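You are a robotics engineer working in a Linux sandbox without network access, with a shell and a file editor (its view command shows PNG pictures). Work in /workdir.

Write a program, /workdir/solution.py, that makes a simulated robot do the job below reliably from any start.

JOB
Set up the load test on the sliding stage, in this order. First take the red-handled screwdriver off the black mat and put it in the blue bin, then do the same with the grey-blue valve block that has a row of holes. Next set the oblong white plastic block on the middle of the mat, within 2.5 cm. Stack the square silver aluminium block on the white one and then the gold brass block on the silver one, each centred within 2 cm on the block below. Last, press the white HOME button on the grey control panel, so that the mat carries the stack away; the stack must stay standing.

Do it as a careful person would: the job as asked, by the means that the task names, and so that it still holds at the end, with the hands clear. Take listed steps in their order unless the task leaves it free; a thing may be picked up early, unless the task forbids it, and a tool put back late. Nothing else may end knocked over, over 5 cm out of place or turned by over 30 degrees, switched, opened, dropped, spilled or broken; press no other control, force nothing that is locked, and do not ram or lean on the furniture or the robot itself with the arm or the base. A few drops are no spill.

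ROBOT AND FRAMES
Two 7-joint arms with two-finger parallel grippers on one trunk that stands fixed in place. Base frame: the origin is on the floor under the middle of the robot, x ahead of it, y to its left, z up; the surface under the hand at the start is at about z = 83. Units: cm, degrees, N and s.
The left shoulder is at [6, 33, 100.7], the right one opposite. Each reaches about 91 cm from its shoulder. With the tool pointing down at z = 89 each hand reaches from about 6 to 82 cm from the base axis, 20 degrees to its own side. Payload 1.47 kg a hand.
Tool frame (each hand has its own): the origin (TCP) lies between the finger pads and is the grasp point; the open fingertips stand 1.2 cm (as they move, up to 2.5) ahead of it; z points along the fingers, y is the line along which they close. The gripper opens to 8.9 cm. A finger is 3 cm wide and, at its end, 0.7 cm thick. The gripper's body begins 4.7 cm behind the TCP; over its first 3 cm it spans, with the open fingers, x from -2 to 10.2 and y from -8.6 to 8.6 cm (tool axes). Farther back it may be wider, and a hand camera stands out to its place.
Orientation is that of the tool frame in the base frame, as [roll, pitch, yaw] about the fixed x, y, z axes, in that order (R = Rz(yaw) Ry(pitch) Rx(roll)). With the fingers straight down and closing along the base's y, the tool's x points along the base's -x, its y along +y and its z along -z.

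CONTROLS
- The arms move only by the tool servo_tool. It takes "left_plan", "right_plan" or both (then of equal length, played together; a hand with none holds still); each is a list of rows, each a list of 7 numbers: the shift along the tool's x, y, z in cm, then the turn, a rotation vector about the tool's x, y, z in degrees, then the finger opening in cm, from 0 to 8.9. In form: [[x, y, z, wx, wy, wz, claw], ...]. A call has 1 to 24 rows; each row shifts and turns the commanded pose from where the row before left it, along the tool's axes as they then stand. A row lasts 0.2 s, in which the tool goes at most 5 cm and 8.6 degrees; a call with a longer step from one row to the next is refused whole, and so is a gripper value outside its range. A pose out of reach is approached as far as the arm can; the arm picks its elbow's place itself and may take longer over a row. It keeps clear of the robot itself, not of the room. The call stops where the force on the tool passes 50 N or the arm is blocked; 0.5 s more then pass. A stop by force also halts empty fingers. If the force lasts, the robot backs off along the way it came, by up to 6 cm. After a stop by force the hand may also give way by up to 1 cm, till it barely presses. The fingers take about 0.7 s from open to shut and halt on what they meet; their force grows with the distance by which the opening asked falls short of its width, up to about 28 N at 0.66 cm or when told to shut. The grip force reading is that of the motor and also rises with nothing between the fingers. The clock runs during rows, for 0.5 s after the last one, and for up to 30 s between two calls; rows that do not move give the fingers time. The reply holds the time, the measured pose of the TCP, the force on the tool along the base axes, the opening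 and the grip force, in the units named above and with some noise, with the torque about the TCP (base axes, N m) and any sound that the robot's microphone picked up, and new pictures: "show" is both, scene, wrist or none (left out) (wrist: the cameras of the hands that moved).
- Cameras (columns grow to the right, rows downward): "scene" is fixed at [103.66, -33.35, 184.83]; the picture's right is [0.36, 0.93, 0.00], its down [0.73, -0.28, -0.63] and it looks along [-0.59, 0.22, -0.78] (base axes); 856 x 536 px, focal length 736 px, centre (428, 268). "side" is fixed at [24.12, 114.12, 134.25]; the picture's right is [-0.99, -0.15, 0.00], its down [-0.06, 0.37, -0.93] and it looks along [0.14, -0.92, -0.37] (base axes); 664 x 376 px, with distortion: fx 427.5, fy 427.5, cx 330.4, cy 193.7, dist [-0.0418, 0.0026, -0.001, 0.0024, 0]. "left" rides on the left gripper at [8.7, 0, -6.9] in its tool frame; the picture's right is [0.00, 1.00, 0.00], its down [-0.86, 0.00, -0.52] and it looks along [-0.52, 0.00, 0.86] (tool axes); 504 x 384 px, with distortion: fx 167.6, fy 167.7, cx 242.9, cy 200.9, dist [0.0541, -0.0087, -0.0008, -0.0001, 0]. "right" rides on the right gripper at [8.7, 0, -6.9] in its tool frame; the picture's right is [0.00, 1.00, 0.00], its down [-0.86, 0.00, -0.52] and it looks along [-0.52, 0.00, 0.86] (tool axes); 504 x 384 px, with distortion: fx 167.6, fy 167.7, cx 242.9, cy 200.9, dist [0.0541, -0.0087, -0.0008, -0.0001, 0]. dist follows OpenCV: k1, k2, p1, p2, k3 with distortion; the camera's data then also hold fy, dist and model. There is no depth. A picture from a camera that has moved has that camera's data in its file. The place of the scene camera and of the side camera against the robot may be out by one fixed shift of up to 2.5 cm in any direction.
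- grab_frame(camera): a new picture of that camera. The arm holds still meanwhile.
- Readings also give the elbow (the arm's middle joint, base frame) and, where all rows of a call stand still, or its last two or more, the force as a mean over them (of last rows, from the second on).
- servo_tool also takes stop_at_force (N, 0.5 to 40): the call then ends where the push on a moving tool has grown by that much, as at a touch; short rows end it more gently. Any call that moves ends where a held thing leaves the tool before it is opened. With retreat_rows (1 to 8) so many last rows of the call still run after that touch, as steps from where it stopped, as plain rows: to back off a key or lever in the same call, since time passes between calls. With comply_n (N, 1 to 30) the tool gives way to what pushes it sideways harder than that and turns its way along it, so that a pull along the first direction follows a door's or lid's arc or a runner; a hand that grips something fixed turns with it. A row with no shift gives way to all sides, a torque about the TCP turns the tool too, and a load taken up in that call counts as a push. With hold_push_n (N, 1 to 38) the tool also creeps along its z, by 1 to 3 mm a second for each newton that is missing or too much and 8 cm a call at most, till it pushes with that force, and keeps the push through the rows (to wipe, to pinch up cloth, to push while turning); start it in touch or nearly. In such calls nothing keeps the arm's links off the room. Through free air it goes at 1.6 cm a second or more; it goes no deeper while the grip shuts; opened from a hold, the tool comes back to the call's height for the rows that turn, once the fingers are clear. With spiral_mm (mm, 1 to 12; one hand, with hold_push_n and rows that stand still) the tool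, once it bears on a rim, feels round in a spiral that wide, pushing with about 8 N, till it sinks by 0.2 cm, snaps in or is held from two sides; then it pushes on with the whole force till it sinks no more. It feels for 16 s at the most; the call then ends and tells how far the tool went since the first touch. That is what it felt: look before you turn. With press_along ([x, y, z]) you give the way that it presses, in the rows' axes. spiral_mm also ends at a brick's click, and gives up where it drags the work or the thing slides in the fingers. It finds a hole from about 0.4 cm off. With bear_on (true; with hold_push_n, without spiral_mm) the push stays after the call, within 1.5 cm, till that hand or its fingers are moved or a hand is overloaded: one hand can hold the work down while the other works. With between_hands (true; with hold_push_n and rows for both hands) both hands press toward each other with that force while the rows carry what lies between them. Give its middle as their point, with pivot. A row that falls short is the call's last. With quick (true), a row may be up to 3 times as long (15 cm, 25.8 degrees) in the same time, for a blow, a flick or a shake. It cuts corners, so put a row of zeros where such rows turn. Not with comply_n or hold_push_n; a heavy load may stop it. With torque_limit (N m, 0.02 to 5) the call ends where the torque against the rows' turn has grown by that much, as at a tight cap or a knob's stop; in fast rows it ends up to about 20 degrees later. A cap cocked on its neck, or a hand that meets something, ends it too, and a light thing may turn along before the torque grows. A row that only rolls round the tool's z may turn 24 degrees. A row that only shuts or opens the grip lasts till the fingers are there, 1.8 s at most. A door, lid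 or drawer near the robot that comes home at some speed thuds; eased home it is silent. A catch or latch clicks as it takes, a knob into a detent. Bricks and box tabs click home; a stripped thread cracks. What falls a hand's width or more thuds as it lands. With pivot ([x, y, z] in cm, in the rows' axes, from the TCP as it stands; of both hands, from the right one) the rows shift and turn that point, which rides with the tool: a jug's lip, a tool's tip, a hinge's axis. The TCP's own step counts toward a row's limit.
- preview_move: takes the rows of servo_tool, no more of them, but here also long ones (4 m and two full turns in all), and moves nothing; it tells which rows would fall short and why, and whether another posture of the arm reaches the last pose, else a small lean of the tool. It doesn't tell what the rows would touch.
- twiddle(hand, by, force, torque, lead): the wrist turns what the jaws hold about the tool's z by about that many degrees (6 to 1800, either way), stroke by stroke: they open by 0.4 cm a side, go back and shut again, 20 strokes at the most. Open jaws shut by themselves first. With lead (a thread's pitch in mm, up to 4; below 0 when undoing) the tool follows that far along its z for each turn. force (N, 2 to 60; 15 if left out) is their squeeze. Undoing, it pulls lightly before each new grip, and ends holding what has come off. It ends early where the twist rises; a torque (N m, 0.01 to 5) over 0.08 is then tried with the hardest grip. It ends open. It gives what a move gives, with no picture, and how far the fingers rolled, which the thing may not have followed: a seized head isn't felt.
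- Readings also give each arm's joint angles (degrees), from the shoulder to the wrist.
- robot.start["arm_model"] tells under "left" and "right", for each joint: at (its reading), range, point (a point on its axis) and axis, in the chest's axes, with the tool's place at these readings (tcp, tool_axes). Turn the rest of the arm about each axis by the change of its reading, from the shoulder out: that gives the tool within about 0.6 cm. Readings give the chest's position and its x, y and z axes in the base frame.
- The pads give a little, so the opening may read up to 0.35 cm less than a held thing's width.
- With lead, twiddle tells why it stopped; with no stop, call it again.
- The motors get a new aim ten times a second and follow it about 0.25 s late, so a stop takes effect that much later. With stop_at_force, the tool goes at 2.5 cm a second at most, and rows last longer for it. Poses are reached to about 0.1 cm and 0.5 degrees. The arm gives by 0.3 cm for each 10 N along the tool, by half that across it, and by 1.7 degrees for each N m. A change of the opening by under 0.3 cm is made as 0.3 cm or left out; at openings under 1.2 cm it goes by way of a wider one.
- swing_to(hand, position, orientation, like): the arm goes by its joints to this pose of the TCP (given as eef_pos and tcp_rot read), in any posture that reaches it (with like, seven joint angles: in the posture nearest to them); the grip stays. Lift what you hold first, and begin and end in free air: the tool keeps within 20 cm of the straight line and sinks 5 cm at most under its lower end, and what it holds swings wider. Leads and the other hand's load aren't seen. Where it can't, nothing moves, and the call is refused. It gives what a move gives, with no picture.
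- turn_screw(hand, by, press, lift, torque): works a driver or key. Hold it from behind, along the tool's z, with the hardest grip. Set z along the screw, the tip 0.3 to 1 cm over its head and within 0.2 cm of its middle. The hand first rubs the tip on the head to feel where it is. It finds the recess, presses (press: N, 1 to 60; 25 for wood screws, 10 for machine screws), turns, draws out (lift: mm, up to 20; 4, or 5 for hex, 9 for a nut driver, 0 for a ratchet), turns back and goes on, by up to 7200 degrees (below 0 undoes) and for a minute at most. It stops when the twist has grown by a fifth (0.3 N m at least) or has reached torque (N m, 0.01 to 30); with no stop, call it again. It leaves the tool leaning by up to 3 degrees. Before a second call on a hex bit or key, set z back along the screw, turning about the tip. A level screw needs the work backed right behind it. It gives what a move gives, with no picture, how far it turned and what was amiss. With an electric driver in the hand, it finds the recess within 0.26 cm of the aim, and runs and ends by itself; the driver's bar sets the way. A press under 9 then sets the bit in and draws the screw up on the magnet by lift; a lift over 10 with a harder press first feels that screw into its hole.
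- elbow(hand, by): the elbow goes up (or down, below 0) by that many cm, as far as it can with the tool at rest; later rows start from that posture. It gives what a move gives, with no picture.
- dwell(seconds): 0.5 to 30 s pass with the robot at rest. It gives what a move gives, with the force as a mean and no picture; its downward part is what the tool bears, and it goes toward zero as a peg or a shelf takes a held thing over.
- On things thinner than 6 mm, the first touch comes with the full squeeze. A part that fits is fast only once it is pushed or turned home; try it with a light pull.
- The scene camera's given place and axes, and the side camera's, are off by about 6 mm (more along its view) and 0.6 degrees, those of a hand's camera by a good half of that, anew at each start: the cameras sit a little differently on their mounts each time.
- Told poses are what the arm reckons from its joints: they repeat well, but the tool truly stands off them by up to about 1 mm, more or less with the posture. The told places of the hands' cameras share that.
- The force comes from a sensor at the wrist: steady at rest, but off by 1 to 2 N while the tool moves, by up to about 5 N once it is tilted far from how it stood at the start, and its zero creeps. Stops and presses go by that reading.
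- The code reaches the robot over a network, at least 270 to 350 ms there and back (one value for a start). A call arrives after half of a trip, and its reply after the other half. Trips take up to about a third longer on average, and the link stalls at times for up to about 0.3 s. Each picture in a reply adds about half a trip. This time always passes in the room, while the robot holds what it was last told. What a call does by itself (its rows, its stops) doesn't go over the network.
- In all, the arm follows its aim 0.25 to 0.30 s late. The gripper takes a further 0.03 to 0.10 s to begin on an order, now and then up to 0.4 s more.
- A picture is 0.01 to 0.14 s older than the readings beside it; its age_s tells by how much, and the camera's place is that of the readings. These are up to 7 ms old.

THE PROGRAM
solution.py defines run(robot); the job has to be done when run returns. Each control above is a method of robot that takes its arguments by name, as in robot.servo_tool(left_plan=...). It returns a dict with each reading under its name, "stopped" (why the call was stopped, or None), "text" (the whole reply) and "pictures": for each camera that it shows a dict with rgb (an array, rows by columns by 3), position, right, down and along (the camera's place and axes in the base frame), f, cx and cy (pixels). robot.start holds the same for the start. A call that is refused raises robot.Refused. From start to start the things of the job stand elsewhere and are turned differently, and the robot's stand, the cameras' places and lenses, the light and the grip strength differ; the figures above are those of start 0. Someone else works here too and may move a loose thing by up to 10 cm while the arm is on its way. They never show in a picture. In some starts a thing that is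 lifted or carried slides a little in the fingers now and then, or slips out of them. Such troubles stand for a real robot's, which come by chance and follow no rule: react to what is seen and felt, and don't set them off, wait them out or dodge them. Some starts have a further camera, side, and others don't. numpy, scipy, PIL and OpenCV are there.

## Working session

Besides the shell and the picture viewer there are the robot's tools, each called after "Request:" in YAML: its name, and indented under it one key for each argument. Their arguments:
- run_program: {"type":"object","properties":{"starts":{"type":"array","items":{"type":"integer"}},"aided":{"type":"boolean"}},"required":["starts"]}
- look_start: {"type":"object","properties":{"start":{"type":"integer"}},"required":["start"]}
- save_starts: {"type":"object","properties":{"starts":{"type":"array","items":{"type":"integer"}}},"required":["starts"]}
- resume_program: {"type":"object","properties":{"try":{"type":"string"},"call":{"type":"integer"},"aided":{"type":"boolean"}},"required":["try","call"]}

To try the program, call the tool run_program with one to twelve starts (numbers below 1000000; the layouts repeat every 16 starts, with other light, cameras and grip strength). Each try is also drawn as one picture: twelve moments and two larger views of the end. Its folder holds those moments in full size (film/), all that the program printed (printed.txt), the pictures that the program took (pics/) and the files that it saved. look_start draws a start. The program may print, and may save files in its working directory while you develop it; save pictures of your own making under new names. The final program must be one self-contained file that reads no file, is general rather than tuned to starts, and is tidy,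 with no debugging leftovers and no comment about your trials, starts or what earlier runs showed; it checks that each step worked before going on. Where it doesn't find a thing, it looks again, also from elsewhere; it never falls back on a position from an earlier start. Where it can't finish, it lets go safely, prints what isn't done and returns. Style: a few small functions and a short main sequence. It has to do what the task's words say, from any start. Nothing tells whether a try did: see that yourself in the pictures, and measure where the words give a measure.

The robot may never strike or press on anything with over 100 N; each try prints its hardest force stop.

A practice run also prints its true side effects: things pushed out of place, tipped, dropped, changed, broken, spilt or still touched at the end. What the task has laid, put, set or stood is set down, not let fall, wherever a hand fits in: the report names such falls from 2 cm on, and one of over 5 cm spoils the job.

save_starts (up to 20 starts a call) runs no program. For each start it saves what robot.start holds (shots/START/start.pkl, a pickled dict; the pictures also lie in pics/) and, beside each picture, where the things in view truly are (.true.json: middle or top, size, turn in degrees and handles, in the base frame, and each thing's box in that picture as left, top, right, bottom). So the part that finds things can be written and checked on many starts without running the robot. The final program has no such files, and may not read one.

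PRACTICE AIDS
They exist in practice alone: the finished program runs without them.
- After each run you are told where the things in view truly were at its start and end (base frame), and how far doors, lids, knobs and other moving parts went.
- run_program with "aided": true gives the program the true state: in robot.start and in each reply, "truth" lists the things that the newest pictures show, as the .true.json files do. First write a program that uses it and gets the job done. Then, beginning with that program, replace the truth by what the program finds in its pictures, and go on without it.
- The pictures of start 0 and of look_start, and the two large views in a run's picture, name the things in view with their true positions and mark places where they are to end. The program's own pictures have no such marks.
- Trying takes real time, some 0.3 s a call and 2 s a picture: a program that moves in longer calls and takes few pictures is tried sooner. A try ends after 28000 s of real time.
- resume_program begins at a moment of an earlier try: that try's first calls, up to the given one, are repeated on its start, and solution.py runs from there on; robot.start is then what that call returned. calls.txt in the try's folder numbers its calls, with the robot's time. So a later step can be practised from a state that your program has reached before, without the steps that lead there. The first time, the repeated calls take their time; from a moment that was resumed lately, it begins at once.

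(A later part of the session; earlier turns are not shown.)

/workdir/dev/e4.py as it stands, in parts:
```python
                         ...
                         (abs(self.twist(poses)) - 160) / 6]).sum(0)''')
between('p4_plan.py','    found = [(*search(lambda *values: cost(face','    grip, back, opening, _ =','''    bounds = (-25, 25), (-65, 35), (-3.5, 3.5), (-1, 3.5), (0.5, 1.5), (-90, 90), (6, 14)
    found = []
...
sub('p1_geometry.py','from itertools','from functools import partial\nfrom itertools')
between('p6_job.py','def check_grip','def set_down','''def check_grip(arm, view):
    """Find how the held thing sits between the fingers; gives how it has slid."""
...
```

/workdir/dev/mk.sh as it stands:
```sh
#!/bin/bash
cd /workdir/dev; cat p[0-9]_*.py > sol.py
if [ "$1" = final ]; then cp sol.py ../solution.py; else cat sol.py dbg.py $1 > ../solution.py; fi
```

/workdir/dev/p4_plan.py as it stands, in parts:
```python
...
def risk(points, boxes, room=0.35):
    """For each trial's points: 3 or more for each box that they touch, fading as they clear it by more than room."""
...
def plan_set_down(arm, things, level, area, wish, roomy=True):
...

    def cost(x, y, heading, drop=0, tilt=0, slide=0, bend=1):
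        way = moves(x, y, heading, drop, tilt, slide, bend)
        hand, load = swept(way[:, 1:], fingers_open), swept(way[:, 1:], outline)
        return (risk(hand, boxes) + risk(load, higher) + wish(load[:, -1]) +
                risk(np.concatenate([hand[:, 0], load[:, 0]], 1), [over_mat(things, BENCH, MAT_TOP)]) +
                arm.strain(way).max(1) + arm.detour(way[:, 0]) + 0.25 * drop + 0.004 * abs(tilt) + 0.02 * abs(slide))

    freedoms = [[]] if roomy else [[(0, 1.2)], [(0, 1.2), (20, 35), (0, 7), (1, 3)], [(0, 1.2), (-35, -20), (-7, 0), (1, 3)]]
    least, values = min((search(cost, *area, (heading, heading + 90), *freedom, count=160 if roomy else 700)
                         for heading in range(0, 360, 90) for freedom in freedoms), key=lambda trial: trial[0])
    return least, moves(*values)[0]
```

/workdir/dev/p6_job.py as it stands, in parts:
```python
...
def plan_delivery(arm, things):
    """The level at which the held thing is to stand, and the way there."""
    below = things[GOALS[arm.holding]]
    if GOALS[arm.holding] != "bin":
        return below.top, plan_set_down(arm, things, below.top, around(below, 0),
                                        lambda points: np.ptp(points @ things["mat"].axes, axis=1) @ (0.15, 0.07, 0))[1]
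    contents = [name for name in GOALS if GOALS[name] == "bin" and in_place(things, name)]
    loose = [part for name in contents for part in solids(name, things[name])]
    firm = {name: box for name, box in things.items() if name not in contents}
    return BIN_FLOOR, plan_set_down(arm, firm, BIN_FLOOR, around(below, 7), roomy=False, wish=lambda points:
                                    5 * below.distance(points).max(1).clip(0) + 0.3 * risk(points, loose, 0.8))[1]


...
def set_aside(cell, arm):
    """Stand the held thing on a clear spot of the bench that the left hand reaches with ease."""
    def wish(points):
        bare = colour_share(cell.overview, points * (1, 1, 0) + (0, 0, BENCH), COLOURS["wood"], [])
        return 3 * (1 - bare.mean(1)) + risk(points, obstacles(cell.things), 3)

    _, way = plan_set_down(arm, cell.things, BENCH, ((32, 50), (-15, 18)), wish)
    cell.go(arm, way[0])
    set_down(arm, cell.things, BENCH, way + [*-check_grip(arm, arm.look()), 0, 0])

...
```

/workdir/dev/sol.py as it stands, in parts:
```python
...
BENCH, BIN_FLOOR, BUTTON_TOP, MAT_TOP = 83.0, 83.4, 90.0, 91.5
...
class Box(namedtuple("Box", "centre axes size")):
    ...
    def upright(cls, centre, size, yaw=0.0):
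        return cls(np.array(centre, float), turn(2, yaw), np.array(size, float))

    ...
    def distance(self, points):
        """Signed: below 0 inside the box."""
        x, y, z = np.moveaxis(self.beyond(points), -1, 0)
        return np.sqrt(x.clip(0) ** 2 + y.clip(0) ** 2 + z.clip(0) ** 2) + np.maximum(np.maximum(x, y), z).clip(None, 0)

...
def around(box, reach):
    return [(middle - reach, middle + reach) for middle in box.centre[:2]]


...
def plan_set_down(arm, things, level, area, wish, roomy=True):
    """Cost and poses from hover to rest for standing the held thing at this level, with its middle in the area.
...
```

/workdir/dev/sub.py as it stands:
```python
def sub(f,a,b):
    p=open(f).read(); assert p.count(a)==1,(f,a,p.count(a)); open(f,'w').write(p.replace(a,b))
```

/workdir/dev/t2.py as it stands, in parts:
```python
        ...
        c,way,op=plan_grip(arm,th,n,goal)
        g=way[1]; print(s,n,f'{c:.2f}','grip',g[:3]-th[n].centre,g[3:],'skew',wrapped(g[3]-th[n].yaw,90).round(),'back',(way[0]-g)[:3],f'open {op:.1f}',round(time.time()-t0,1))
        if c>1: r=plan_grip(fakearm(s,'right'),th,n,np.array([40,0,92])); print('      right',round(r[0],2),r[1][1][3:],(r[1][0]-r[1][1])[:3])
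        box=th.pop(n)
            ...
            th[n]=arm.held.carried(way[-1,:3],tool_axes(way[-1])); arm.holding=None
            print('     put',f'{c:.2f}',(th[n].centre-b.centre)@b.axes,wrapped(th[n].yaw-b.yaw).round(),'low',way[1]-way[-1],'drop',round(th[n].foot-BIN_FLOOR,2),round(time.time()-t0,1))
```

```bash
cd /workdir/dev; cat p5_find.py dbg.py t7.py sub.py vw.py
```

```text
# ---------------------------------------------------------------- finding things

# High poses that overlook the bench; each arm rests at its last one.
LOOKOUTS = {"right": np.array([(38, -20, 114, -30, 0), (32, -42, 112, -90, 0), (30, -48, 116, -80, 0)], float),
            "left": np.array([(42, 5, 112, 160, -20), (42, -12, 110, 45, 0), (36, 5, 110, 20, 0), (40, 30, 114, 110, 0),
                              (42, 42, 114, 55, 0)], float)}
# The likeness from which a thing counts as found.
SURE = 0.6


class Cell:
    """The robot's arms, the boxes of the things that stand about, the last boxes of the others, and views of the bench."""

    def __init__(self, robot):
        self.left, self.right = self.arms = Arm(robot, "left"), Arm(robot, "right")
        self.things, self.lost, self.overview = {}, {}, []

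    def missing(self):
        return [name for name in SIZES if name not in [*self.things, self.left.holding, self.right.holding]]

    def go(self, arm, pose):
        if arm.contorted() and abs(pose[4]) < 40:
            arm.steer([np.r_[arm.pose()[:2], 112, arm.pose()[3:]]])
            with suppress(arm.robot.Refused):
                arm.unfold()
        arm.move(route(arm, self.things, pose), stride=3 if arm.holding else 4.5)


def candidates(cell, views, name):
    """Scored boxes for a thing: at its last place, and on anything that it may stand on."""
    things, others = cell.things, obstacles(cell.things, name)
    last, sizes, bounds = things.get(name, cell.lost.get(name)), {SIZES[name]}, np.array(WORK_AREA)
    if last and (on_top({**things, name: last}, name) or name in things and sight(views, last, others) < 0.3):
        return [(2, last)]
    found = [match(views, name, last, others, expected=True)] if last else []
    if name in things:
        sizes, bounds = {tuple(last.size)}, np.array(around(last, 11 + last.size[0] / 2))
        if sight(views, last, others) * (0.55 - found[0][0]) < 0.1 or GOALS.get(name) == "bin" and in_place(things, name):
            found.append((SURE, last))
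    elif last and name in ("valve", *STACK):
        sizes = {size for size in permutations(SIZES[name]) if size[0] >= size[1]}
    floors = [things[below] for below in ("mat", "white", "silver") if below in things and below != name and name in GOALS]
    floors.append(Box.spanning(*WORK_AREA, (0, MAT_TOP - 1 if name == "mat" else BENCH)))
    for floor, size in product(floors, sizes):
        area = np.clip(around(floor, 3 + floor.size[1] / 2), *bounds.T[..., None])
        if np.ptp(area, axis=1).min() > size[0]:
            found += [(score * (1 if size == SIZES[name] else 0.9), box)
                      for score, box in sightings(views, name, size, floor.top, area, others)
                      if floor.beyond(box.centre)[:2].max() < 0.5]
    return found


def identify(cell, views, names):
    """Update the boxes of these things, the best matches first; one that doesn't show where it should is lost."""
    things = cell.things
    found = [(score, name, box) for name in names for score, box in candidates(cell, views, name)]
    cell.lost.update({name: things.pop(name) for name in names if name in things})
    for score, name, box in sorted(found, key=lambda sighting: -sighting[0]):
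        taken = name in GOALS and any(overlap(box, things[other]) for other in GOALS if other in things)
        if score >= SURE and name not in things and not taken:
            things[name] = box


def look_over(cell, arm, spots, wanted, *without):
    cell.go(arm, plan_view(arm, cell.things, spots, wanted, *without))
    return arm.look()


def track(cell, view, name):
    """Update a thing's box from a view; gives how it has shifted."""
    before = cell.things[name]
    identify(cell, [view], [name])
    if name not in cell.things:
        raise Setback(f"the {name} is not where it was")
    return cell.things[name].centre - before.centre


def inspect(cell, arm, name):
    """Look closely at a thing and update its box."""
    spots = cell.things[name].at(TOP_FACE[::5] * (1.6, 1.6, 1))
    track(cell, look_over(cell, arm, spots, np.ones(len(spots)), name), name)


def tour(cell, arm):
    """Views from about the arm's lookouts; they also tell where its camera sits and what cast its colours have."""
    views = []
    for pose in LOOKOUTS[arm.side]:
        cell.go(arm, pose + RANDOM.uniform(-1, 1, 5) * (2, 2, 0, 10, 5))
        views.append(arm.look())
    shift = camera_shift(views)
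    arm.camera_shift, arm.gains = arm.camera_shift + shift, white_balance(views)
    for view in views:
        view.eye, view.gains = view.eye + view.tool @ shift, arm.gains
    return views


def explore(cell):
    """Find the panel, the mat and the bin from high above; gives the views."""
    cell.overview += tour(cell, cell.right) + tour(cell, cell.left)
    cell.things["panel"] = find_panel(cell.overview, ((10, 60), (-70, -10)))
    identify(cell, cell.overview, ["mat"])
    identify(cell, cell.overview, ["bin"])
    if "mat" not in cell.things:
        raise Setback("the mat was not found")
    return list(cell.overview)


def survey(cell):
    """Look where least has been seen so far, below the left hand first, till every thing is found."""
    things, focus = cell.things, cell.left.pose()[:2]
    views = [] if "mat" in things and "panel" in things else explore(cell)
    spots = np.vstack([ground(((22, 85), (-35, 65)), BENCH + 4, 4).reshape(-1, 3),
                       ground(around(things["mat"], 14), MAT_TOP + 4, 4).reshape(-1, 3)])
    spots = spots[solids("mat", things["mat"])[1].distance(spots) > 2]
    interest = np.where(spots[:, 0] < things["mat"].centre[0] + 3, 0.05, 0.01)
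    interest += (not views) * np.exp(-(np.linalg.norm(spots[:, :2] - focus, axis=1) / 12) ** 2)
    for _ in range(4):
        for _ in range(3):
            seen = sum(view.weight(spots, obstacles(things)) for view in views[-9:])
            views.append(look_over(cell, cell.left, spots, interest * np.exp(-2.5 * seen)))
        identify(cell, views, [name for name in SIZES if name in things] + cell.missing())
        identify(cell, views, cell.missing())
        if not cell.missing():
            return
    raise Unfinished(f"the {' and the '.join(cell.missing())} could not be found")




# ================================================================ dev logging
import pickle as _pk, time as _tm, traceback as _tb
np.set_printoptions(precision=2, suppress=True, linewidth=170)
_N = {'mat': 'black mat', 'bin': 'parts bin', 'screwdriver': 'screwdriver', 'valve': 'valve block', 'white': 'nylon test block', 'silver': 'aluminium test block', 'brass': 'brass test block'}
_T, _LOG, _VIEWS, _NOW = {}, open('log.txt', 'w'), [], [0]
def _log(*a): print(f'[{_NOW[0]:.0f}]', *a, file=_LOG, flush=True)
def _tc(n):
    t = _T.get(_N[n])
    if t is None: return None
    if n == 'mat': return np.array(t['top']) - [0, 0, .5], 0
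    c, y = np.array(t['centre'], float), t['yaw'] + (90 if n == 'bin' else 0)
    if n == 'screwdriver': c = c - 4.8 * turn(2, y)[:, 0]
    return c, y
def _err(n, b):
    t = _tc(n)
    if t is None: return b.centre
    return f"{b.centre - t[0]} {wrapped(b.yaw - t[1], 360 if n == 'screwdriver' else 90 if n in ('silver', 'brass') else 180):.0f}"
_play = Arm.play
def _p(self, rows, **o):
    try: return _play(self, rows, **o)
    finally:
        r = self.reply; _NOW[0] = r['time_s']
        for t in (r.get('truth') or []): _T[t['name']] = t
        if 0:
            t = _T[_N[self.holding]]; tcp, tool = self.frame(); _log('    held', len(rows), (t['centre'] - tcp) @ tool, 'tilt', t.get('tilt'), 'z', tcp[2], any(x['name'] == t['name'] for x in r['truth']))
        if r['stopped']: _log('  stop:', r['stopped'][15:75], self.pose(), 'F', self.reading('wrist_force'), 'gap', self.reading('finger_gap'))
Arm.play = _p
_look = Arm.look
def _l(self):
    v = _look(self); _VIEWS.append(dict(pic=v.picture, tcp=v.tcp, tool=v.tool, gap=v.gap, side=self.side, load=[tuple(b) for b in self.load()], shift=self.camera_shift, truth=dict(_T), t=_NOW[0]))
    _log(f'  view {len(_VIEWS) - 1}', self.side, self.pose().round(), self.reading('joint angles').round(), 'el', self.reading('elbow')[2].round()); return v
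Arm.look = _l
_cands = candidates
def candidates(cell, views, name):
    out = list(_cands(cell, views, name)); s = sorted(out, key=lambda x: -x[0])
    if not s or s[0][0] == 2: return out
    far = [x for x in s if apart(x[1], s[0][1]) > 2.5][:1]
    _log(f'  see {name} n={len(views)}', ' | '.join(f'{q:.2f} {_err(name, b)}' + ('' if tuple(b.size) == SIZES[name] else f' {b.size}') for q, b in s[:1] + far)); return out
def _wrap(name, show):
    f = globals()[name]
    def g(*a, **k):
        t0 = _tm.process_time(); r = f(*a, **k); _log(name, show(r, *a), f'({_tm.process_time() - t0:.0f}s)'); return r
    globals()[name] = g
_wrap('plan_grip', lambda r, arm, th, n, goal: f'{arm.side} {n} {r[0]:.2f} {r[1][1][:3] - th[n].centre} {r[1][1][3:]} back {(r[1][0] - r[1][1])[:3]} open {r[2]:.1f}')
_wrap('plan_set_down', lambda r, arm, *a: f'{arm.holding} {r[0]:.2f} rest {r[1][-1]} low {r[1][1] - r[1][-1]}')
_wrap('check_grip', lambda r, arm, v: f'{r} held {arm.held.centre} err {_err(arm.holding, arm.held.carried(v.tcp, v.tool))}')
_wrap('take', lambda r, cell, arm, n, g: f"{n} gap {arm.reading('finger_gap')} F {arm.reading('finger_force')}")
_wrap('find_panel', lambda r, *a: f'{r.centre} {r.yaw:.0f}')
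_wrap('camera_shift', lambda r, *a: r)
_wrap('white_balance', lambda r, *a: r)
_wrap('survey', lambda r, *a: '')
_run = run
def run(robot):
    try: _run(robot)
    except Exception: _tb.print_exc(file=_LOG); print(_tb.format_exc()[-600:])
    finally: _pk.dump(_VIEWS, open('views.pkl', 'wb')); _log('end', _tm.process_time())
from vw import *
import os
for d in sorted(glob.glob('/workdir/runs/*/views.pkl')):
    run=d.split('/')[-2]
    if run<'008' or run[:3]=='012' or (len(sys.argv)>1 and run[:3] not in sys.argv[1:]): continue
    R=pickle.load(open(d,'rb')); last={}; out=[]
    for i,r in enumerate(R):
        for n in list(GOALS)+['bin']:
            t=r['truth'].get(NAMES[n])
            if not t: continue
            c=np.array(t['centre'])
            if n in last and 0.8<np.linalg.norm(c-last[n])<12 and not r['load'] and abs(c[2]-last[n][2])<1: out.append(f"{n}@{i} {np.linalg.norm(c-last[n]):.1f}")
            if t.get('tilt',0)>8 and not r['load'] and f'{n} tilt' not in ''.join(out): out.append(f"{n} tilt {t['tilt']}@{i}")
            last[n]=c
    if out: print(run,out)
def sub(f,a,b):
    p=open(f).read(); assert p.count(a)==1,(f,a,p.count(a)); open(f,'w').write(p.replace(a,b))
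import pickle,sys
from common import *
from sol import *
np.set_printoptions(precision=2,suppress=True,linewidth=170)
NAMES={'mat':'black mat','bin':'parts bin','screwdriver':'screwdriver','valve':'valve block','white':'nylon test block','silver':'aluminium test block','brass':'brass test block'}
def tbox(n,T):
    t=T[NAMES[n]]
    if n=='mat': return Box.upright(np.array(t['top'])-[0,0,.5],SIZES[n],0)
    b=Box.upright(t['centre'],SIZES[n],t['yaw']+(90 if n=='bin' else 0))
    if n=='screwdriver': b=b._replace(centre=b.centre-4.8*b.axes[:,0])
    return b
def raws(run):
    R=pickle.load(open(glob.glob(f'/workdir/runs/{run}*/views.pkl')[0],'rb'))
    import types
    for side,part in (('right',R[:3]),('left',R[3:8])):
        g=white_balance([types.SimpleNamespace(rgb=cv2.GaussianBlur(r['pic']['rgb'].astype(np.float32)/255,(0,0),.9)) for r in part])
        sh=R[8]['shift'] if side=='left' and len(R)>8 else None
        for r in R:
            if r['side']==side: r['gains']=g
        if sh is not None:
            for r in part: r['shift']=sh
    return R
def mkview(r,load=True): return View(r['pic'],r['tcp'],r['tool'],r['gap'],r['shift'],r['gains'],[Box(*b) for b in r['load']] if load else [])
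def draw(v,boxes,k=2,crop=None):
    im=cv2.resize((255*(v.picture['rgb']/255.)**0.8).astype(np.uint8),None,fx=k,fy=k,interpolation=cv2.INTER_CUBIC)
    for b,c in boxes:
        for p in v.pixels(b.outline(0.4)): cv2.circle(im,tuple(int(x) for x in (p+0.5)*k),1,c,-1)
    return im
if __name__=='__main__':
    R=raws(sys.argv[1]); ims=[]
    for i in map(int,sys.argv[2:]):
        r=R[i]; v=mkview(r)
        im=draw(v,[(tbox(n,r['truth']),(0,255,0)) for n in NAMES if NAMES[n] in r['truth'] and n!='mat' and not r['load']]+[(b,(255,0,255)) for b in v.load],k=1.25)
        cv2.putText(im,str(i),(5,20),0,.7,(255,255,0),2); ims.append(im)
    save('z.png',grid(ims,3))
```

```bash
cd /workdir/dev; python - <<'E'
from sub import sub
sub('p4_plan.py',"(20, 35), (0, 7), (1, 3)], [(0, 1.2), (-35, -20), (-7, 0), (1, 3)]]","(20, 35), (-7, 0), (1, 3)], [(0, 1.2), (-35, -20), (0, 7), (1, 3)]]")
sub('p6_job.py',"0.3 * risk(points, loose, 0.8))","0.3 * risk(points + (0, 0, 1), loose, 0.8))")
E
./mk.sh; (N=2 python t2.py 9 8 9 > a.txt &  N=2 python t2.py 5 7 12 > b.txt; wait); cat a.txt b.txt
```

```text
294
9 screwdriver 0.45 grip [-0.02 -0.76  1.82] [94.27 -0.56] skew 4.0 back [-0.67  8.94  3.  ] open 6.2 2.4
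     put 1.88 [ 3.97 -2.02 -1.27] 151.0 low [-2.18 -2.85  6.87  0.   32.92] drop 0.93 21.8
9 valve 0.09 grip [0.   0.08 1.79] [89.22  1.19] skew -1.0 back [-0.02 -1.17  7.7 ] open 5.6 1.9
     put 0.68 [-2.87 -1.06 -1.3 ] 108.0 low [0.  0.  1.3 0.  0. ] drop 0.0 15.8
8 screwdriver 0.39 grip [-0.01 -0.82  1.79] [-87.05   0.14] skew 3.0 back [-0.32  6.16  9.09] open 5.9 1.9
     put 1.48 [-3.92  2.   -1.  ] -29.0 low [ -3.1    3.36   6.91   0.   -34.82] drop 1.2 16.9
8 valve 0.11 grip [ 0.   -0.    1.72] [90.42  0.06] skew 0.0 back [ 0.   -0.67  5.96] open 5.9 1.7
     put 0.53 [-2.89  0.26 -1.3 ] 58.0 low [0.  0.  1.3 0.  0. ] drop 0.0 16.4
9 screwdriver 0.44 grip [-0.   -0.97  1.79] [96.29 -0.53] skew 6.0 back [-0.55  4.96  3.47] open 6.5 1.9
     put 1.81 [ 3.71 -2.13 -1.02] 151.0 low [-3.65 -4.82  6.37  0.   32.18] drop 1.18 22.0
9 valve 0.10 grip [ 0.   -0.07  1.73] [91.75  3.29] skew 2.0 back [-0.09  2.94  9.4 ] open 5.8 2.1
     put 0.59 [ 2.63 -0.69 -1.3 ] 90.0 low [0.  0.  1.3 0.  0. ] drop 0.0 19.1
294
5 screwdriver 0.38 grip [-0.   -0.85  1.8 ] [91.73 -0.05] skew 2.0 back [-0.19  6.22  3.04] open 5.7 2.2
     put 1.64 [ 4.31 -0.42 -1.  ] 157.0 low [0.  0.  0.1 0.  0. ] drop 1.2 19.6
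5 valve 0.09 grip [-0.   -0.17  1.82] [88.54  0.81] skew -1.0 back [0.01 0.32 5.99] open 5.4 2.1
     put 0.58 [ 3.98  0.18 -1.3 ] -134.0 low [0.  0.  1.3 0.  0. ] drop 0.0 17.3
7 screwdriver 0.37 grip [-0.01 -1.14  1.8 ] [87.35  0.01] skew -3.0 back [-0.   -0.08  6.35] open 5.3 2.0
     put 1.27 [-3.98 -2.   -1.  ] 28.0 low [0.  0.  0.1 0.  0. ] drop 1.2 16.7
7 valve 0.08 grip [0.   0.12 1.81] [89.08 -0.13] skew -1.0 back [-0.03 -1.97  7.9 ] open 5.8 2.0
     put 0.48 [-2.72 -0.1  -1.3 ] -90.0 low [0.  0.  1.3 0.  0. ] drop 0.0 17.6
12 screwdriver 0.54 grip [-0.04 -0.51  1.97] [-84.71   7.79] skew 5.0 back [-0.47  5.04  3.92] open 6.1 2.8
     put 1.28 [-4.05  2.01 -1.  ] -28.0 low [ -0.69   2.49   6.61   0.   -32.45] drop 1.2 20.1
12 valve 0.11 grip [ 0.   -0.12  1.72] [-88.6    2.41] skew 1.0 back [-0.09  3.75  6.76] open 6.0 1.9
     put 0.50 [-2.81  0.25 -1.3 ] -90.0 low [0.  0.  1.3 0.  0. ] drop 0.0 15.1
```

```bash
cd /workdir/dev; python - <<'E'
from sub import sub
sub('t2.py',"round(time.time()-t0,1))\n" if False else "'drop',round(th[n].foot-BIN_FLOOR,2),round(time.time()-t0,1))","'drop',round(th[n].foot-BIN_FLOOR,2),round(time.time()-t0,1)); th[n]=Box.upright([*th[n].centre[:2],BIN_FLOOR+th[n].size[2]/2],th[n].size,th[n].yaw)")
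E
(N=2 python t2.py 9 8 9 > a.txt &  N=2 python t2.py 5 7 12 > b.txt; wait); cat a.txt b.txt | grep -v grip
```

```text
294
     put 1.88 [ 3.97 -2.02 -1.27] 151.0 low [-2.18 -2.85  6.87  0.   32.92] drop 0.93 17.6
     put 0.79 [-4.65 -1.26 -0.2 ] 90.0 low [0.  0.  0.2 0.  0. ] drop 1.1 15.5
     put 1.48 [-3.92  2.   -1.  ] -29.0 low [ -3.1    3.36   6.91   0.   -34.82] drop 1.2 18.4
     put 0.83 [-4.52 -1.4  -0.44] -30.0 low [0.   0.   0.44 0.   0.  ] drop 0.86 14.5
     put 1.81 [ 3.71 -2.13 -1.02] 151.0 low [-3.65 -4.82  6.37  0.   32.18] drop 1.18 18.2
     put 0.81 [-4.69 -1.18 -0.18] 91.0 low [0.   0.   0.18 0.   0.  ] drop 1.12 15.7
294
     put 1.64 [ 4.31 -0.42 -1.  ] 157.0 low [0.  0.  0.1 0.  0. ] drop 1.2 17.0
     put 0.89 [ 4.35  0.09 -0.1 ] -132.0 low [0.  0.  0.1 0.  0. ] drop 1.2 15.9
     put 1.27 [-3.98 -2.   -1.  ] 28.0 low [0.  0.  0.1 0.  0. ] drop 1.2 14.8
     put 0.78 [-4.34  1.61 -0.78] 28.0 low [0.   0.   0.78 0.   0.  ] drop 0.52 12.5
     put 1.28 [-4.05  2.01 -1.  ] -28.0 low [ -0.69   2.49   6.61   0.   -32.45] drop 1.2 16.7
     put 0.71 [-4.59 -1.24 -0.3 ] -29.0 low [0.  0.  0.3 0.  0. ] drop 1.0 14.1
```

```bash
cd /workdir/dev; python - <<'E'
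from sub import sub
sub('p6_job.py','''    return BIN_FLOOR, plan_set_down(arm, firm, BIN_FLOOR, around(below, 7), roomy=False, wish=lambda points:
                                    5 * below.distance(points).max(1).clip(0) + 0.3 * risk(points + (0, 0, 1), loose, 0.8))[1]
''','''
    def wish(points):
        footprint = points * (1, 1, 0) + (0, 0, BIN_FLOOR + 1.1)
        return 5 * below.distance(points).max(1).clip(0) + 0.3 * risk(footprint, loose, 0.8)

    return BIN_FLOOR, plan_set_down(arm, firm, BIN_FLOOR, around(below, 7), wish, roomy=False)[1]
''')
E
./mk.sh; (N=2 python t2.py 9 8 3 > a.txt &  N=2 python t2.py 5 7 12 > b.txt; wait); cat a.txt b.txt | grep -v grip
```

```text
294
     put 1.88 [ 3.97 -2.02 -1.27] 151.0 low [-2.18 -2.85  6.87  0.   32.92] drop 0.93 15.3
     put 0.91 [-4.88 -1.41 -0.51] 123.0 low [0.   0.   0.51 0.   0.  ] drop 0.79 13.1
     put 1.48 [-3.92  2.   -1.  ] -29.0 low [ -3.1    3.36   6.91   0.   -34.82] drop 1.2 18.5
     put 0.83 [-4.6  -1.39 -0.49] -29.0 low [0.   0.   0.49 0.   0.  ] drop 0.81 16.9
     put 1.31 [ 3.98  1.81 -1.  ] -151.0 low [0.  0.  0.1 0.  0. ] drop 1.2 19.4
     put 0.67 [-4.3   1.43 -0.66] -146.0 low [0.   0.   0.66 0.   0.  ] drop 0.64 16.7
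294
     put 1.64 [ 4.31 -0.42 -1.  ] 157.0 low [0.  0.  0.1 0.  0. ] drop 1.2 16.0
     put 1.63 [ 5.22  2.04 -0.17] -23.0 low [0.   0.   0.17 0.   0.  ] drop 1.13 12.9
     put 1.27 [-3.98 -2.   -1.  ] 28.0 low [0.  0.  0.1 0.  0. ] drop 1.2 18.3
     put 0.78 [-4.67  1.45 -0.63] 28.0 low [0.   0.   0.63 0.   0.  ] drop 0.67 15.4
     put 1.28 [-4.05  2.01 -1.  ] -28.0 low [ -0.69   2.49   6.61   0.   -32.45] drop 1.2 21.2
     put 0.67 [-4.66 -1.38 -0.52] -28.0 low [0.   0.   0.52 0.   0.  ] drop 0.78 16.5
```

Request:
run_program:
  starts: [409,408,405,407,412,425]
  aided: true

```text
start 409: the program ran to its end; ended at 457 s after 126 calls; force stops 0; side effects: none; picture: runs/017_start409/film.png
truly, at the start (base frame, cm): screwdriver middle [71.5, 21.2, 92.6], turned -90.0 degrees; parts bin middle [49.9, 39.2, 86.7], turned 172.0 degrees; valve block middle [61.5, 23.2, 93.5], turned -90.0 degrees; nylon test block middle [28.2, -7.5, 85.0], turned 67.0 degrees; black mat top [69.5, 31.2, 91.5], turned -90.0 degrees; aluminium test block middle [48.6, 1.7, 85.0], turned 86.0 degrees; brass test block middle [57.9, 10.6, 84.7], turned -20.0 degrees; home button middle [32.0, -32.0, 89.6], slid to -0.0 (shut 0.0, open 0.4); teach button middle [37.0, -23.0, 89.6], slid to -0.0 (shut 0.0, open 0.4); jog left button middle [32.0, -23.0, 89.6], slid to -0.0 (shut 0.0, open 0.4); recall button middle [37.0, -27.5, 89.6], slid to -0.0 (shut 0.0, open 0.4); jog right button middle [32.0, -27.5, 89.6], slid to -0.0 (shut 0.0, open 0.4); reset button middle [37.0, -32.0, 89.6], slid to -0.0 (shut 0.0, open 0.4); speed selector middle [37.2, -37.2, 90.1], turned to 0.0 degrees (shut 0.0, open 60.0); cycle button middle [32.0, -36.5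, 89.6], slid to -0.0 (shut 0.0, open 0.4); emergency stop middle [33.0, -43.0, 91.1], slid to 0.0 (shut 0.0, open 0.8)
truly, at the end (base frame, cm): screwdriver middle [50.6, 39.4, 84.5], turned 49.0 degrees; parts bin middle [49.9, 39.2, 86.7], turned 172.0 degrees; valve block middle [49.4, 43.2, 85.4], turned -149.0 degrees; nylon test block middle [69.9, 79.0, 93.5], turned 90.0 degrees; aluminium test block middle [70.0, 78.8, 97.5], turned 0.0 degrees; brass test block middle [69.5, 78.5, 101.2], turned -62.0 degrees; home button middle [32.0, -32.0, 89.6], slid to -0.0 (shut 0.0, open 0.4); emergency stop middle [33.0, -43.0, 91.1], slid to 0.0 (shut 0.0, open 0.8); cycle button middle [32.0, -36.5, 89.6], slid to -0.0 (shut 0.0, open 0.4); speed selector middle [37.2, -37.2, 90.1], turned to 0.0 degrees (shut 0.0, open 60.0); stage power switch middle [42.2, -43.0, 90.1], turned to 60.0 degrees (shut 0.0, open 60.0); stage control panel plug middle [41.7, -64.0, 93.0], turned -90.0 degrees; reset button middle [37.0, -32.0, 89.6], slid to -0.0 (shut 0.0, open 0.4); jog right button middle [32.0, -27.5, 89.6], slid to -0.0 (shut 0.0, open 0.4); stage control panel cord middle [37.1, -57.8, 84.4]; recall button middle [37.0, -27.5, 89.6], slid to -0.0 (shut 0.0, open 0.4)
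truly, parts that move: home button slides from 0 (shut) to 4 (open) mm: -0 at the start, -0 to 3.4 on the way, -0 at the end; teach button slides from 0 (shut) to 4 (open) mm: -0 at the start, -0 to -0 on the way, -0 at the end; jog left button slides from 0 (shut) to 4 (open) mm: -0 at the start, -0 to -0 on the way, -0 at the end; recall button slides from 0 (shut) to 4 (open) mm: -0 at the start, -0 to -0 on the way, -0 at the end; jog right button slides from 0 (shut) to 4 (open) mm: -0 at the start, -0 to -0 on the way, -0 at the end; reset button slides from 0 (shut) to 4 (open) mm: -0 at the start, -0 to -0 on the way, -0 at the end; speed selector turns from 0 (shut) to 60 (open) degrees: 0 at the start, 0 to 0 on the way, 0 at the end; cycle button slides from 0 (shut) to 4 (open) mm: -0 at the start, -0 to -0 on the way, -0 at the end

start 408: the program ran to its end; ended at 463 s after 124 calls; force stops 0; side effects: none; picture: runs/017_start408/film.png
truly, at the start (base frame, cm): screwdriver middle [66.5, 16.2, 92.6], turned -90.0 degrees; parts bin middle [44.8, 27.8, 86.7], turned -108.0 degrees; valve block middle [56.5, 18.2, 93.5], turned -90.0 degrees; nylon test block middle [24.9, -15.4, 85.0], turned 50.0 degrees; black mat top [64.5, 26.2, 91.5], turned -90.0 degrees; aluminium test block middle [49.0, 5.2, 85.0], turned -59.0 degrees; brass test block middle [36.1, -17.6, 84.7], turned -121.0 degrees; home button middle [27.0, -37.0, 89.6], slid to -0.0 (shut 0.0, open 0.4); teach button middle [32.0, -28.0, 89.6], slid to -0.0 (shut 0.0, open 0.4); jog left button middle [27.0, -28.0, 89.6], slid to -0.0 (shut 0.0, open 0.4); recall button middle [32.0, -32.5, 89.6], slid to -0.0 (shut 0.0, open 0.4); jog right button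 middle [27.0, -32.5, 89.6], slid to -0.0 (shut 0.0, open 0.4); reset button middle [32.0, -37.0, 89.6], slid to -0.0 (shut 0.0, open 0.4); speed selector middle [32.2, -42.2, 90.1], turned to 0.0 degrees (shut 0.0, open 60.0); cycle button middle [27.0, -41.5, 89.6], slid to -0.0 (shut 0.0, open 0.4); emergency stop middle [28.0, -48.0, 91.1], slid to 0.0 (shut 0.0, open 0.8)
truly, at the end (base frame, cm): screwdriver middle [45.7, 27.4, 84.5], turned -46.0 degrees; parts bin middle [44.9, 27.9, 86.7], turned -108.0 degrees; valve block middle [40.5, 27.4, 85.4], turned 134.0 degrees; nylon test block middle [64.7, 74.0, 93.5], turned 90.0 degrees; black mat top [64.5, 74.2, 91.5], turned -90.0 degrees; aluminium test block middle [64.8, 74.1, 97.5], turned 0.0 degrees; brass test block middle [64.8, 74.3, 101.2], turned -90.0 degrees; home button middle [27.0, -37.0, 89.6], slid to -0.0 (shut 0.0, open 0.4); emergency stop middle [28.0, -48.0, 91.1], slid to 0.0 (shut 0.0, open 0.8); speed selector middle [32.2, -42.2, 90.1], turned to 0.0 degrees (shut 0.0, open 60.0); stage power switch middle [37.2, -48.0, 90.1], turned to 60.0 degrees (shut 0.0, open 60.0); cycle button middle [27.0, -41.5, 89.6], slid to -0.0 (shut 0.0, open 0.4); reset button middle [32.0, -37.0, 89.6], slid to -0.0 (shut 0.0, open 0.4); recall button middle [32.0, -32.5, 89.6], slid to -0.0 (shut 0.0, open 0.4); jog right button middle [27.0, -32.5, 89.6], slid to -0.0 (shut 0.0, open 0.4); teach button middle [32.0, -28.0, 89.6], slid to -0.0 (shut 0.0, open 0.4)
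truly, parts that move: home button slides from 0 (shut) to 4 (open) mm: -0 at the start, -0 to 3.3 on the way, -0 at the end; teach button slides from 0 (shut) to 4 (open) mm: -0 at the start, -0 to -0 on the way, -0 at the end; jog left button slides from 0 (shut) to 4 (open) mm: -0 at the start, -0 to -0 on the way, -0 at the end; recall button slides from 0 (shut) to 4 (open) mm: -0 at the start, -0 to -0 on the way, -0 at the end; jog right button slides from 0 (shut) to 4 (open) mm: -0 at the start, -0 to -0 on the way, -0 at the end; reset button slides from 0 (shut) to 4 (open) mm: -0 at the start, -0 to -0 on the way, -0 at the end; speed selector turns from 0 (shut) to 60 (open) degrees: 0 at the start, 0 to 0 on the way, 0 at the end; cycle button slides from 0 (shut) to 4 (open) mm: -0 at the start, -0 to -0 on the way, -0 at the end

start 405: the program ran to its end; ended at 771 s after 199 calls; force stops 0; side effects: none; picture: runs/017_start405/film.png
truly, at the start (base frame, cm): screwdriver middle [66.5, 11.2, 92.6], turned -90.0 degrees; parts bin middle [48.6, 39.1, 86.7], turned 1.0 degrees; valve block middle [56.5, 13.2, 93.5], turned -90.0 degrees; nylon test block middle [30.4, -4.4, 85.0], turned 143.0 degrees; black mat top [64.5, 21.2, 91.5], turned -90.0 degrees; aluminium test block middle [34.0, 15.2, 85.0], turned -7.0 degrees; brass test block middle [47.5, 3.1, 84.7], turned 89.0 degrees; home button middle [27.0, -42.0, 89.6], slid to -0.0 (shut 0.0, open 0.4); teach button middle [32.0, -33.0, 89.6], slid to -0.0 (shut 0.0, open 0.4); jog left button middle [27.0, -33.0, 89.6], slid to -0.0 (shut 0.0, open 0.4); recall button middle [32.0, -37.5, 89.6], slid to -0.0 (shut 0.0, open 0.4); 8 mm hex key middle [55.5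, -11.0, 83.8], turned -88.0 degrees; jog right button middle [27.0, -37.5, 89.6], slid to -0.0 (shut 0.0, open 0.4); 7 mm hex key middle [56.0, -11.9, 83.8], turned -88.0 degrees; hex key holder middle [58.4, -14.6, 84.2], turned -88.0 degrees; 4 mm hex key middle [58.9, -11.4, 84.8], turned -88.0 degrees
truly, at the end (base frame, cm): screwdriver middle [48.5, 38.1, 84.5], turned -66.0 degrees; parts bin middle [48.6, 39.1, 86.7], turned 1.0 degrees; valve block middle [50.2, 43.8, 85.4], turned -66.0 degrees; nylon test block middle [65.0, 69.4, 93.5], turned 92.0 degrees; aluminium test block middle [65.0, 69.1, 97.5], turned -90.0 degrees; brass test block middle [64.9, 68.7, 101.2], turned 89.0 degrees; home button middle [27.0, -42.0, 89.6], slid to -0.0 (shut 0.0, open 0.4); emergency stop middle [28.0, -53.0, 91.1], slid to 0.0 (shut 0.0, open 0.8); speed selector middle [32.2, -47.2, 90.1], turned to 0.0 degrees (shut 0.0, open 60.0); cycle button middle [27.0, -46.5, 89.6], slid to -0.0 (shut 0.0, open 0.4); reset button middle [32.0, -42.0, 89.6], slid to -0.0 (shut 0.0, open 0.4); stage power switch middle [37.2, -53.0, 90.1], turned to 60.0 degrees (shut 0.0, open 60.0); recall button middle [32.0, -37.5, 89.6], slid to -0.0 (shut 0.0, open 0.4); jog right button middle [27.0, -37.5, 89.6], slid to -0.0 (shut 0.0, open 0.4); teach button middle [32.0, -33.0, 89.6], slid to -0.0 (shut 0.0, open 0.4); jog left button middle [27.0, -33.0, 89.6], slid to -0.0 (shut 0.0, open 0.4)
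truly, parts that move: home button slides from 0 (shut) to 4 (open) mm: -0 at the start, -0 to 3.3 on the way, -0 at the end; teach button slides from 0 (shut) to 4 (open) mm: -0 at the start, -0 to -0 on the way, -0 at the end; jog left button slides from 0 (shut) to 4 (open) mm: -0 at the start, -0 to -0 on the way, -0 at the end; recall button slides from 0 (shut) to 4 (open) mm: -0 at the start, -0 to -0 on the way, -0 at the end; jog right button slides from 0 (shut) to 4 (open) mm: -0 at the start, -0 to -0 on the way, -0 at the end; reset button slides from 0 (shut) to 4 (open) mm: -0 at the start, -0 to -0 on the way, -0 at the end; speed selector turns from 0 (shut) to 60 (open) degrees: 0 at the start, 0 to 0 on the way, 0 at the end; cycle button slides from 0 (shut) to 4 (open) mm: -0 at the start, -0 to -0 on the way, -0 at the end
Looking again: the valve slipped out of the fingers
Looking again: the fingers did not close on the valve
Looking again: the valve slipped out of the fingers
Looking again: the white slipped out of the fingers
Looking again: the silver slipped out of the fingers

start 407: the program ran to its end; ended at 511 s after 141 calls; force stops 0; side effects: none; picture: runs/017_start407/film.png
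truly, at the start (base frame, cm): screwdriver middle [66.5, 16.2, 92.6], turned -90.0 degrees; parts bin middle [43.3, 41.4, 86.7], turned -84.0 degrees; valve block middle [56.5, 18.2, 93.5], turned -90.0 degrees; nylon test block middle [42.1, -21.7, 85.0], turned -56.0 degrees; black mat top [64.5, 26.2, 91.5], turned -90.0 degrees; aluminium test block middle [49.7, 12.8, 85.0], turned -160.0 degrees; brass test block middle [30.4, -7.3, 84.7], turned -121.0 degrees; home button middle [27.0, -37.0, 89.6], slid to -0.0 (shut 0.0, open 0.4); teach button middle [32.0, -28.0, 89.6], slid to -0.0 (shut 0.0, open 0.4); jog left button middle [27.0, -28.0, 89.6], slid to -0.0 (shut 0.0, open 0.4); recall button middle [32.0, -32.5, 89.6], slid to -0.0 (shut 0.0, open 0.4); jog right button middle [27.0, -32.5, 89.6], slid to -0.0 (shut 0.0, open 0.4); reset button middle [32.0, -37.0, 89.6], slid to -0.0 (shut 0.0, open 0.4); speed selector middle [32.2, -42.2, 90.1], turned to 0.0 degrees (shut 0.0, open 60.0); linear stage middle [64.8, 56.4, 86.7], turned -90.0 degrees
truly, at the end (base frame, cm): screwdriver middle [44.3, 41.7, 84.5], turned 35.0 degrees; parts bin middle [43.3, 41.3, 86.7], turned -84.0 degrees; valve block middle [38.7, 42.2, 85.4], turned -146.0 degrees; nylon test block middle [64.9, 74.3, 93.5], turned -91.0 degrees; black mat top [64.5, 74.2, 91.5], turned -90.0 degrees; aluminium test block middle [64.9, 74.4, 97.5], turned -89.0 degrees; brass test block middle [65.2, 74.4, 101.2], turned -179.0 degrees; home button middle [27.0, -37.0, 89.6], slid to -0.0 (shut 0.0, open 0.4); emergency stop middle [28.0, -48.0, 91.1], slid to 0.0 (shut 0.0, open 0.8); speed selector middle [32.2, -42.2, 90.1], turned to 0.0 degrees (shut 0.0, open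 60.0); stage power switch middle [37.2, -48.0, 90.1], turned to 60.0 degrees (shut 0.0, open 60.0); cycle button middle [27.0, -41.5, 89.6], slid to -0.0 (shut 0.0, open 0.4); reset button middle [32.0, -37.0, 89.6], slid to -0.0 (shut 0.0, open 0.4); recall button middle [32.0, -32.5, 89.6], slid to -0.0 (shut 0.0, open 0.4); jog right button middle [27.0, -32.5, 89.6], slid to -0.0 (shut 0.0, open 0.4); stage control panel plug middle [36.8, -69.0, 93.0], turned -90.0 degrees
truly, parts that move: home button slides from 0 (shut) to 4 (open) mm: -0 at the start, -0 to 3.3 on the way, -0 at the end; teach button slides from 0 (shut) to 4 (open) mm: -0 at the start, -0 to -0 on the way, -0 at the end; jog left button slides from 0 (shut) to 4 (open) mm: -0 at the start, -0 to -0 on the way, -0 at the end; recall button slides from 0 (shut) to 4 (open) mm: -0 at the start, -0 to -0 on the way, -0 at the end; jog right button slides from 0 (shut) to 4 (open) mm: -0 at the start, -0 to -0 on the way, -0 at the end; reset button slides from 0 (shut) to 4 (open) mm: -0 at the start, -0 to -0 on the way, -0 at the end; speed selector turns from 0 (shut) to 60 (open) degrees: 0 at the start, 0 to 0 on the way, 0 at the end; cycle button slides from 0 (shut) to 4 (open) mm: -0 at the start, -0 to -0 on the way, -0 at the end
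Looking again: the silver slipped out of the fingers

start 412: the program ran to its end; ended at 455 s after 122 calls; force stops 0; side effects: none; picture: runs/017_start412/film.png
truly, at the start (base frame, cm): screwdriver middle [71.5, 11.2, 92.6], turned -90.0 degrees; parts bin middle [51.1, 42.3, 86.7], turned -136.0 degrees; valve block middle [61.5, 13.2, 93.5], turned -90.0 degrees; nylon test block middle [52.0, -28.6, 85.0], turned 12.0 degrees; black mat top [69.5, 21.2, 91.5], turned -90.0 degrees; aluminium test block middle [46.8, -8.8, 85.0], turned -146.0 degrees; brass test block middle [43.1, 12.1, 84.7], turned 76.0 degrees; home button middle [32.0, -42.0, 89.6], slid to -0.0 (shut 0.0, open 0.4); teach button middle [37.0, -33.0, 89.6], slid to -0.0 (shut 0.0, open 0.4); jog left button middle [32.0, -33.0, 89.6], slid to -0.0 (shut 0.0, open 0.4); recall button middle [37.0, -37.5, 89.6], slid to -0.0 (shut 0.0, open 0.4); jog right button middle [32.0, -37.5, 89.6], slid to -0.0 (shut 0.0, open 0.4); reset button middle [37.0, -42.0, 89.6], slid to -0.0 (shut 0.0, open 0.4)
truly, at the end (base frame, cm): screwdriver middle [51.6, 41.6, 84.5], turned -75.0 degrees; parts bin middle [51.1, 42.3, 86.7], turned -136.0 degrees; valve block middle [47.0, 44.4, 85.4], turned -76.0 degrees; nylon test block middle [69.3, 69.6, 93.5], turned 91.0 degrees; black mat top [69.5, 69.2, 91.5], turned -90.0 degrees; aluminium test block middle [69.4, 69.8, 97.5], turned 180.0 degrees; brass test block middle [69.8, 69.9, 101.2], turned 179.0 degrees; home button middle [32.0, -42.0, 89.6], slid to -0.0 (shut 0.0, open 0.4); emergency stop middle [33.0, -53.0, 91.1], slid to 0.0 (shut 0.0, open 0.8); cycle button middle [32.0, -46.5, 89.6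], slid to -0.0 (shut 0.0, open 0.4); speed selector middle [37.2, -47.2, 90.1], turned to 0.0 degrees (shut 0.0, open 60.0); reset button middle [37.0, -42.0, 89.6], slid to -0.0 (shut 0.0, open 0.4); jog right button middle [32.0, -37.5, 89.6], slid to -0.0 (shut 0.0, open 0.4); stage power switch middle [42.2, -53.0, 90.1], turned to 60.0 degrees (shut 0.0, open 60.0); recall button middle [37.0, -37.5, 89.6], slid to -0.0 (shut 0.0, open 0.4); jog left button middle [32.0, -33.0, 89.6], slid to -0.0 (shut 0.0, open 0.4)
truly, parts that move: home button slides from 0 (shut) to 4 (open) mm: -0 at the start, -0 to 3.4 on the way, -0 at the end; teach button slides from 0 (shut) to 4 (open) mm: -0 at the start, -0 to -0 on the way, -0 at the end; jog left button slides from 0 (shut) to 4 (open) mm: -0 at the start, -0 to -0 on the way, -0 at the end; recall button slides from 0 (shut) to 4 (open) mm: -0 at the start, -0 to -0 on the way, -0 at the end; jog right button slides from 0 (shut) to 4 (open) mm: -0 at the start, -0 to -0 on the way, -0 at the end; reset button slides from 0 (shut) to 4 (open) mm: -0 at the start, -0 to -0 on the way, -0 at the end; speed selector turns from 0 (shut) to 60 (open) degrees: 0 at the start, 0 to 0 on the way, 0 at the end; cycle button slides from 0 (shut) to 4 (open) mm: -0 at the start, -0 to -0 on the way, -0 at the end

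start 425: the program ran to its end; ended at 447 s after 123 calls; force stops 0; side effects: none; picture: runs/017_start425/film.png
truly, at the start (base frame, cm): screwdriver middle [71.5, 21.2, 92.6], turned -90.0 degrees; parts bin middle [49.9, 39.2, 86.7], turned 172.0 degrees; valve block middle [61.5, 23.2, 93.5], turned -90.0 degrees; nylon test block middle [28.2, -7.5, 85.0], turned 67.0 degrees; black mat top [69.5, 31.2, 91.5], turned -90.0 degrees; aluminium test block middle [48.6, 1.7, 85.0], turned 86.0 degrees; brass test block middle [57.9, 10.6, 84.7], turned -20.0 degrees; home button middle [32.0, -32.0, 89.6], slid to -0.0 (shut 0.0, open 0.4); teach button middle [37.0, -23.0, 89.6], slid to -0.0 (shut 0.0, open 0.4); jog left button middle [32.0, -23.0, 89.6], slid to -0.0 (shut 0.0, open 0.4); recall button middle [37.0, -27.5, 89.6], slid to -0.0 (shut 0.0, open 0.4); jog right button middle [32.0, -27.5, 89.6], slid to -0.0 (shut 0.0, open 0.4); reset button middle [37.0, -32.0, 89.6], slid to -0.0 (shut 0.0, open 0.4); speed selector middle [37.2, -37.2, 90.1], turned to 0.0 degrees (shut 0.0, open 60.0); cycle button middle [32.0, -36.5, 89.6], slid to -0.0 (shut 0.0, open 0.4); 8 mm hex key middle [60.5, -1.0, 83.8], turned -88.0 degrees
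truly, at the end (base frame, cm): screwdriver middle [49.8, 40.1, 84.4], turned 60.0 degrees; parts bin middle [49.8, 39.4, 86.7], turned 173.0 degrees; valve block middle [50.2, 44.1, 86.1], turned 175.0 degrees; nylon test block middle [69.8, 79.1, 93.5], turned 90.0 degrees; aluminium test block middle [70.0, 79.3, 97.5], turned 90.0 degrees; brass test block middle [69.9, 79.0, 101.2], turned -17.0 degrees; home button middle [32.0, -32.0, 89.6], slid to -0.0 (shut 0.0, open 0.4); emergency stop middle [33.0, -43.0, 91.1], slid to 0.0 (shut 0.0, open 0.8); cycle button middle [32.0, -36.5, 89.6], slid to -0.0 (shut 0.0, open 0.4); speed selector middle [37.2, -37.2, 90.1], turned to 0.0 degrees (shut 0.0, open 60.0); stage power switch middle [42.2, -43.0, 90.1], turned to 60.0 degrees (shut 0.0, open 60.0); stage control panel plug middle [41.7, -64.0, 93.0], turned -90.0 degrees; reset button middle [37.0, -32.0, 89.6], slid to -0.0 (shut 0.0, open 0.4); jog right button middle [32.0, -27.5, 89.6], slid to -0.0 (shut 0.0, open 0.4); stage control panel cord middle [37.1, -57.8, 84.4]; recall button middle [37.0, -27.5, 89.6], slid to -0.0 (shut 0.0, open 0.4)
truly, parts that move: home button slides from 0 (shut) to 4 (open) mm: -0 at the start, -0 to 3.4 on the way, -0 at the end; teach button slides from 0 (shut) to 4 (open) mm: -0 at the start, -0 to -0 on the way, -0 at the end; jog left button slides from 0 (shut) to 4 (open) mm: -0 at the start, -0 to -0 on the way, -0 at the end; recall button slides from 0 (shut) to 4 (open) mm: -0 at the start, -0 to -0 on the way, -0 at the end; jog right button slides from 0 (shut) to 4 (open) mm: -0 at the start, -0 to -0 on the way, -0 at the end; reset button slides from 0 (shut) to 4 (open) mm: -0 at the start, -0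 to -0 on the way, -0 at the end; speed selector turns from 0 (shut) to 60 (open) degrees: 0 at the start, 0 to 0 on the way, 0 at the end; cycle button slides from 0 (shut) to 4 (open) mm: -0 at the start, -0 to -0 on the way, -0 at the end
```

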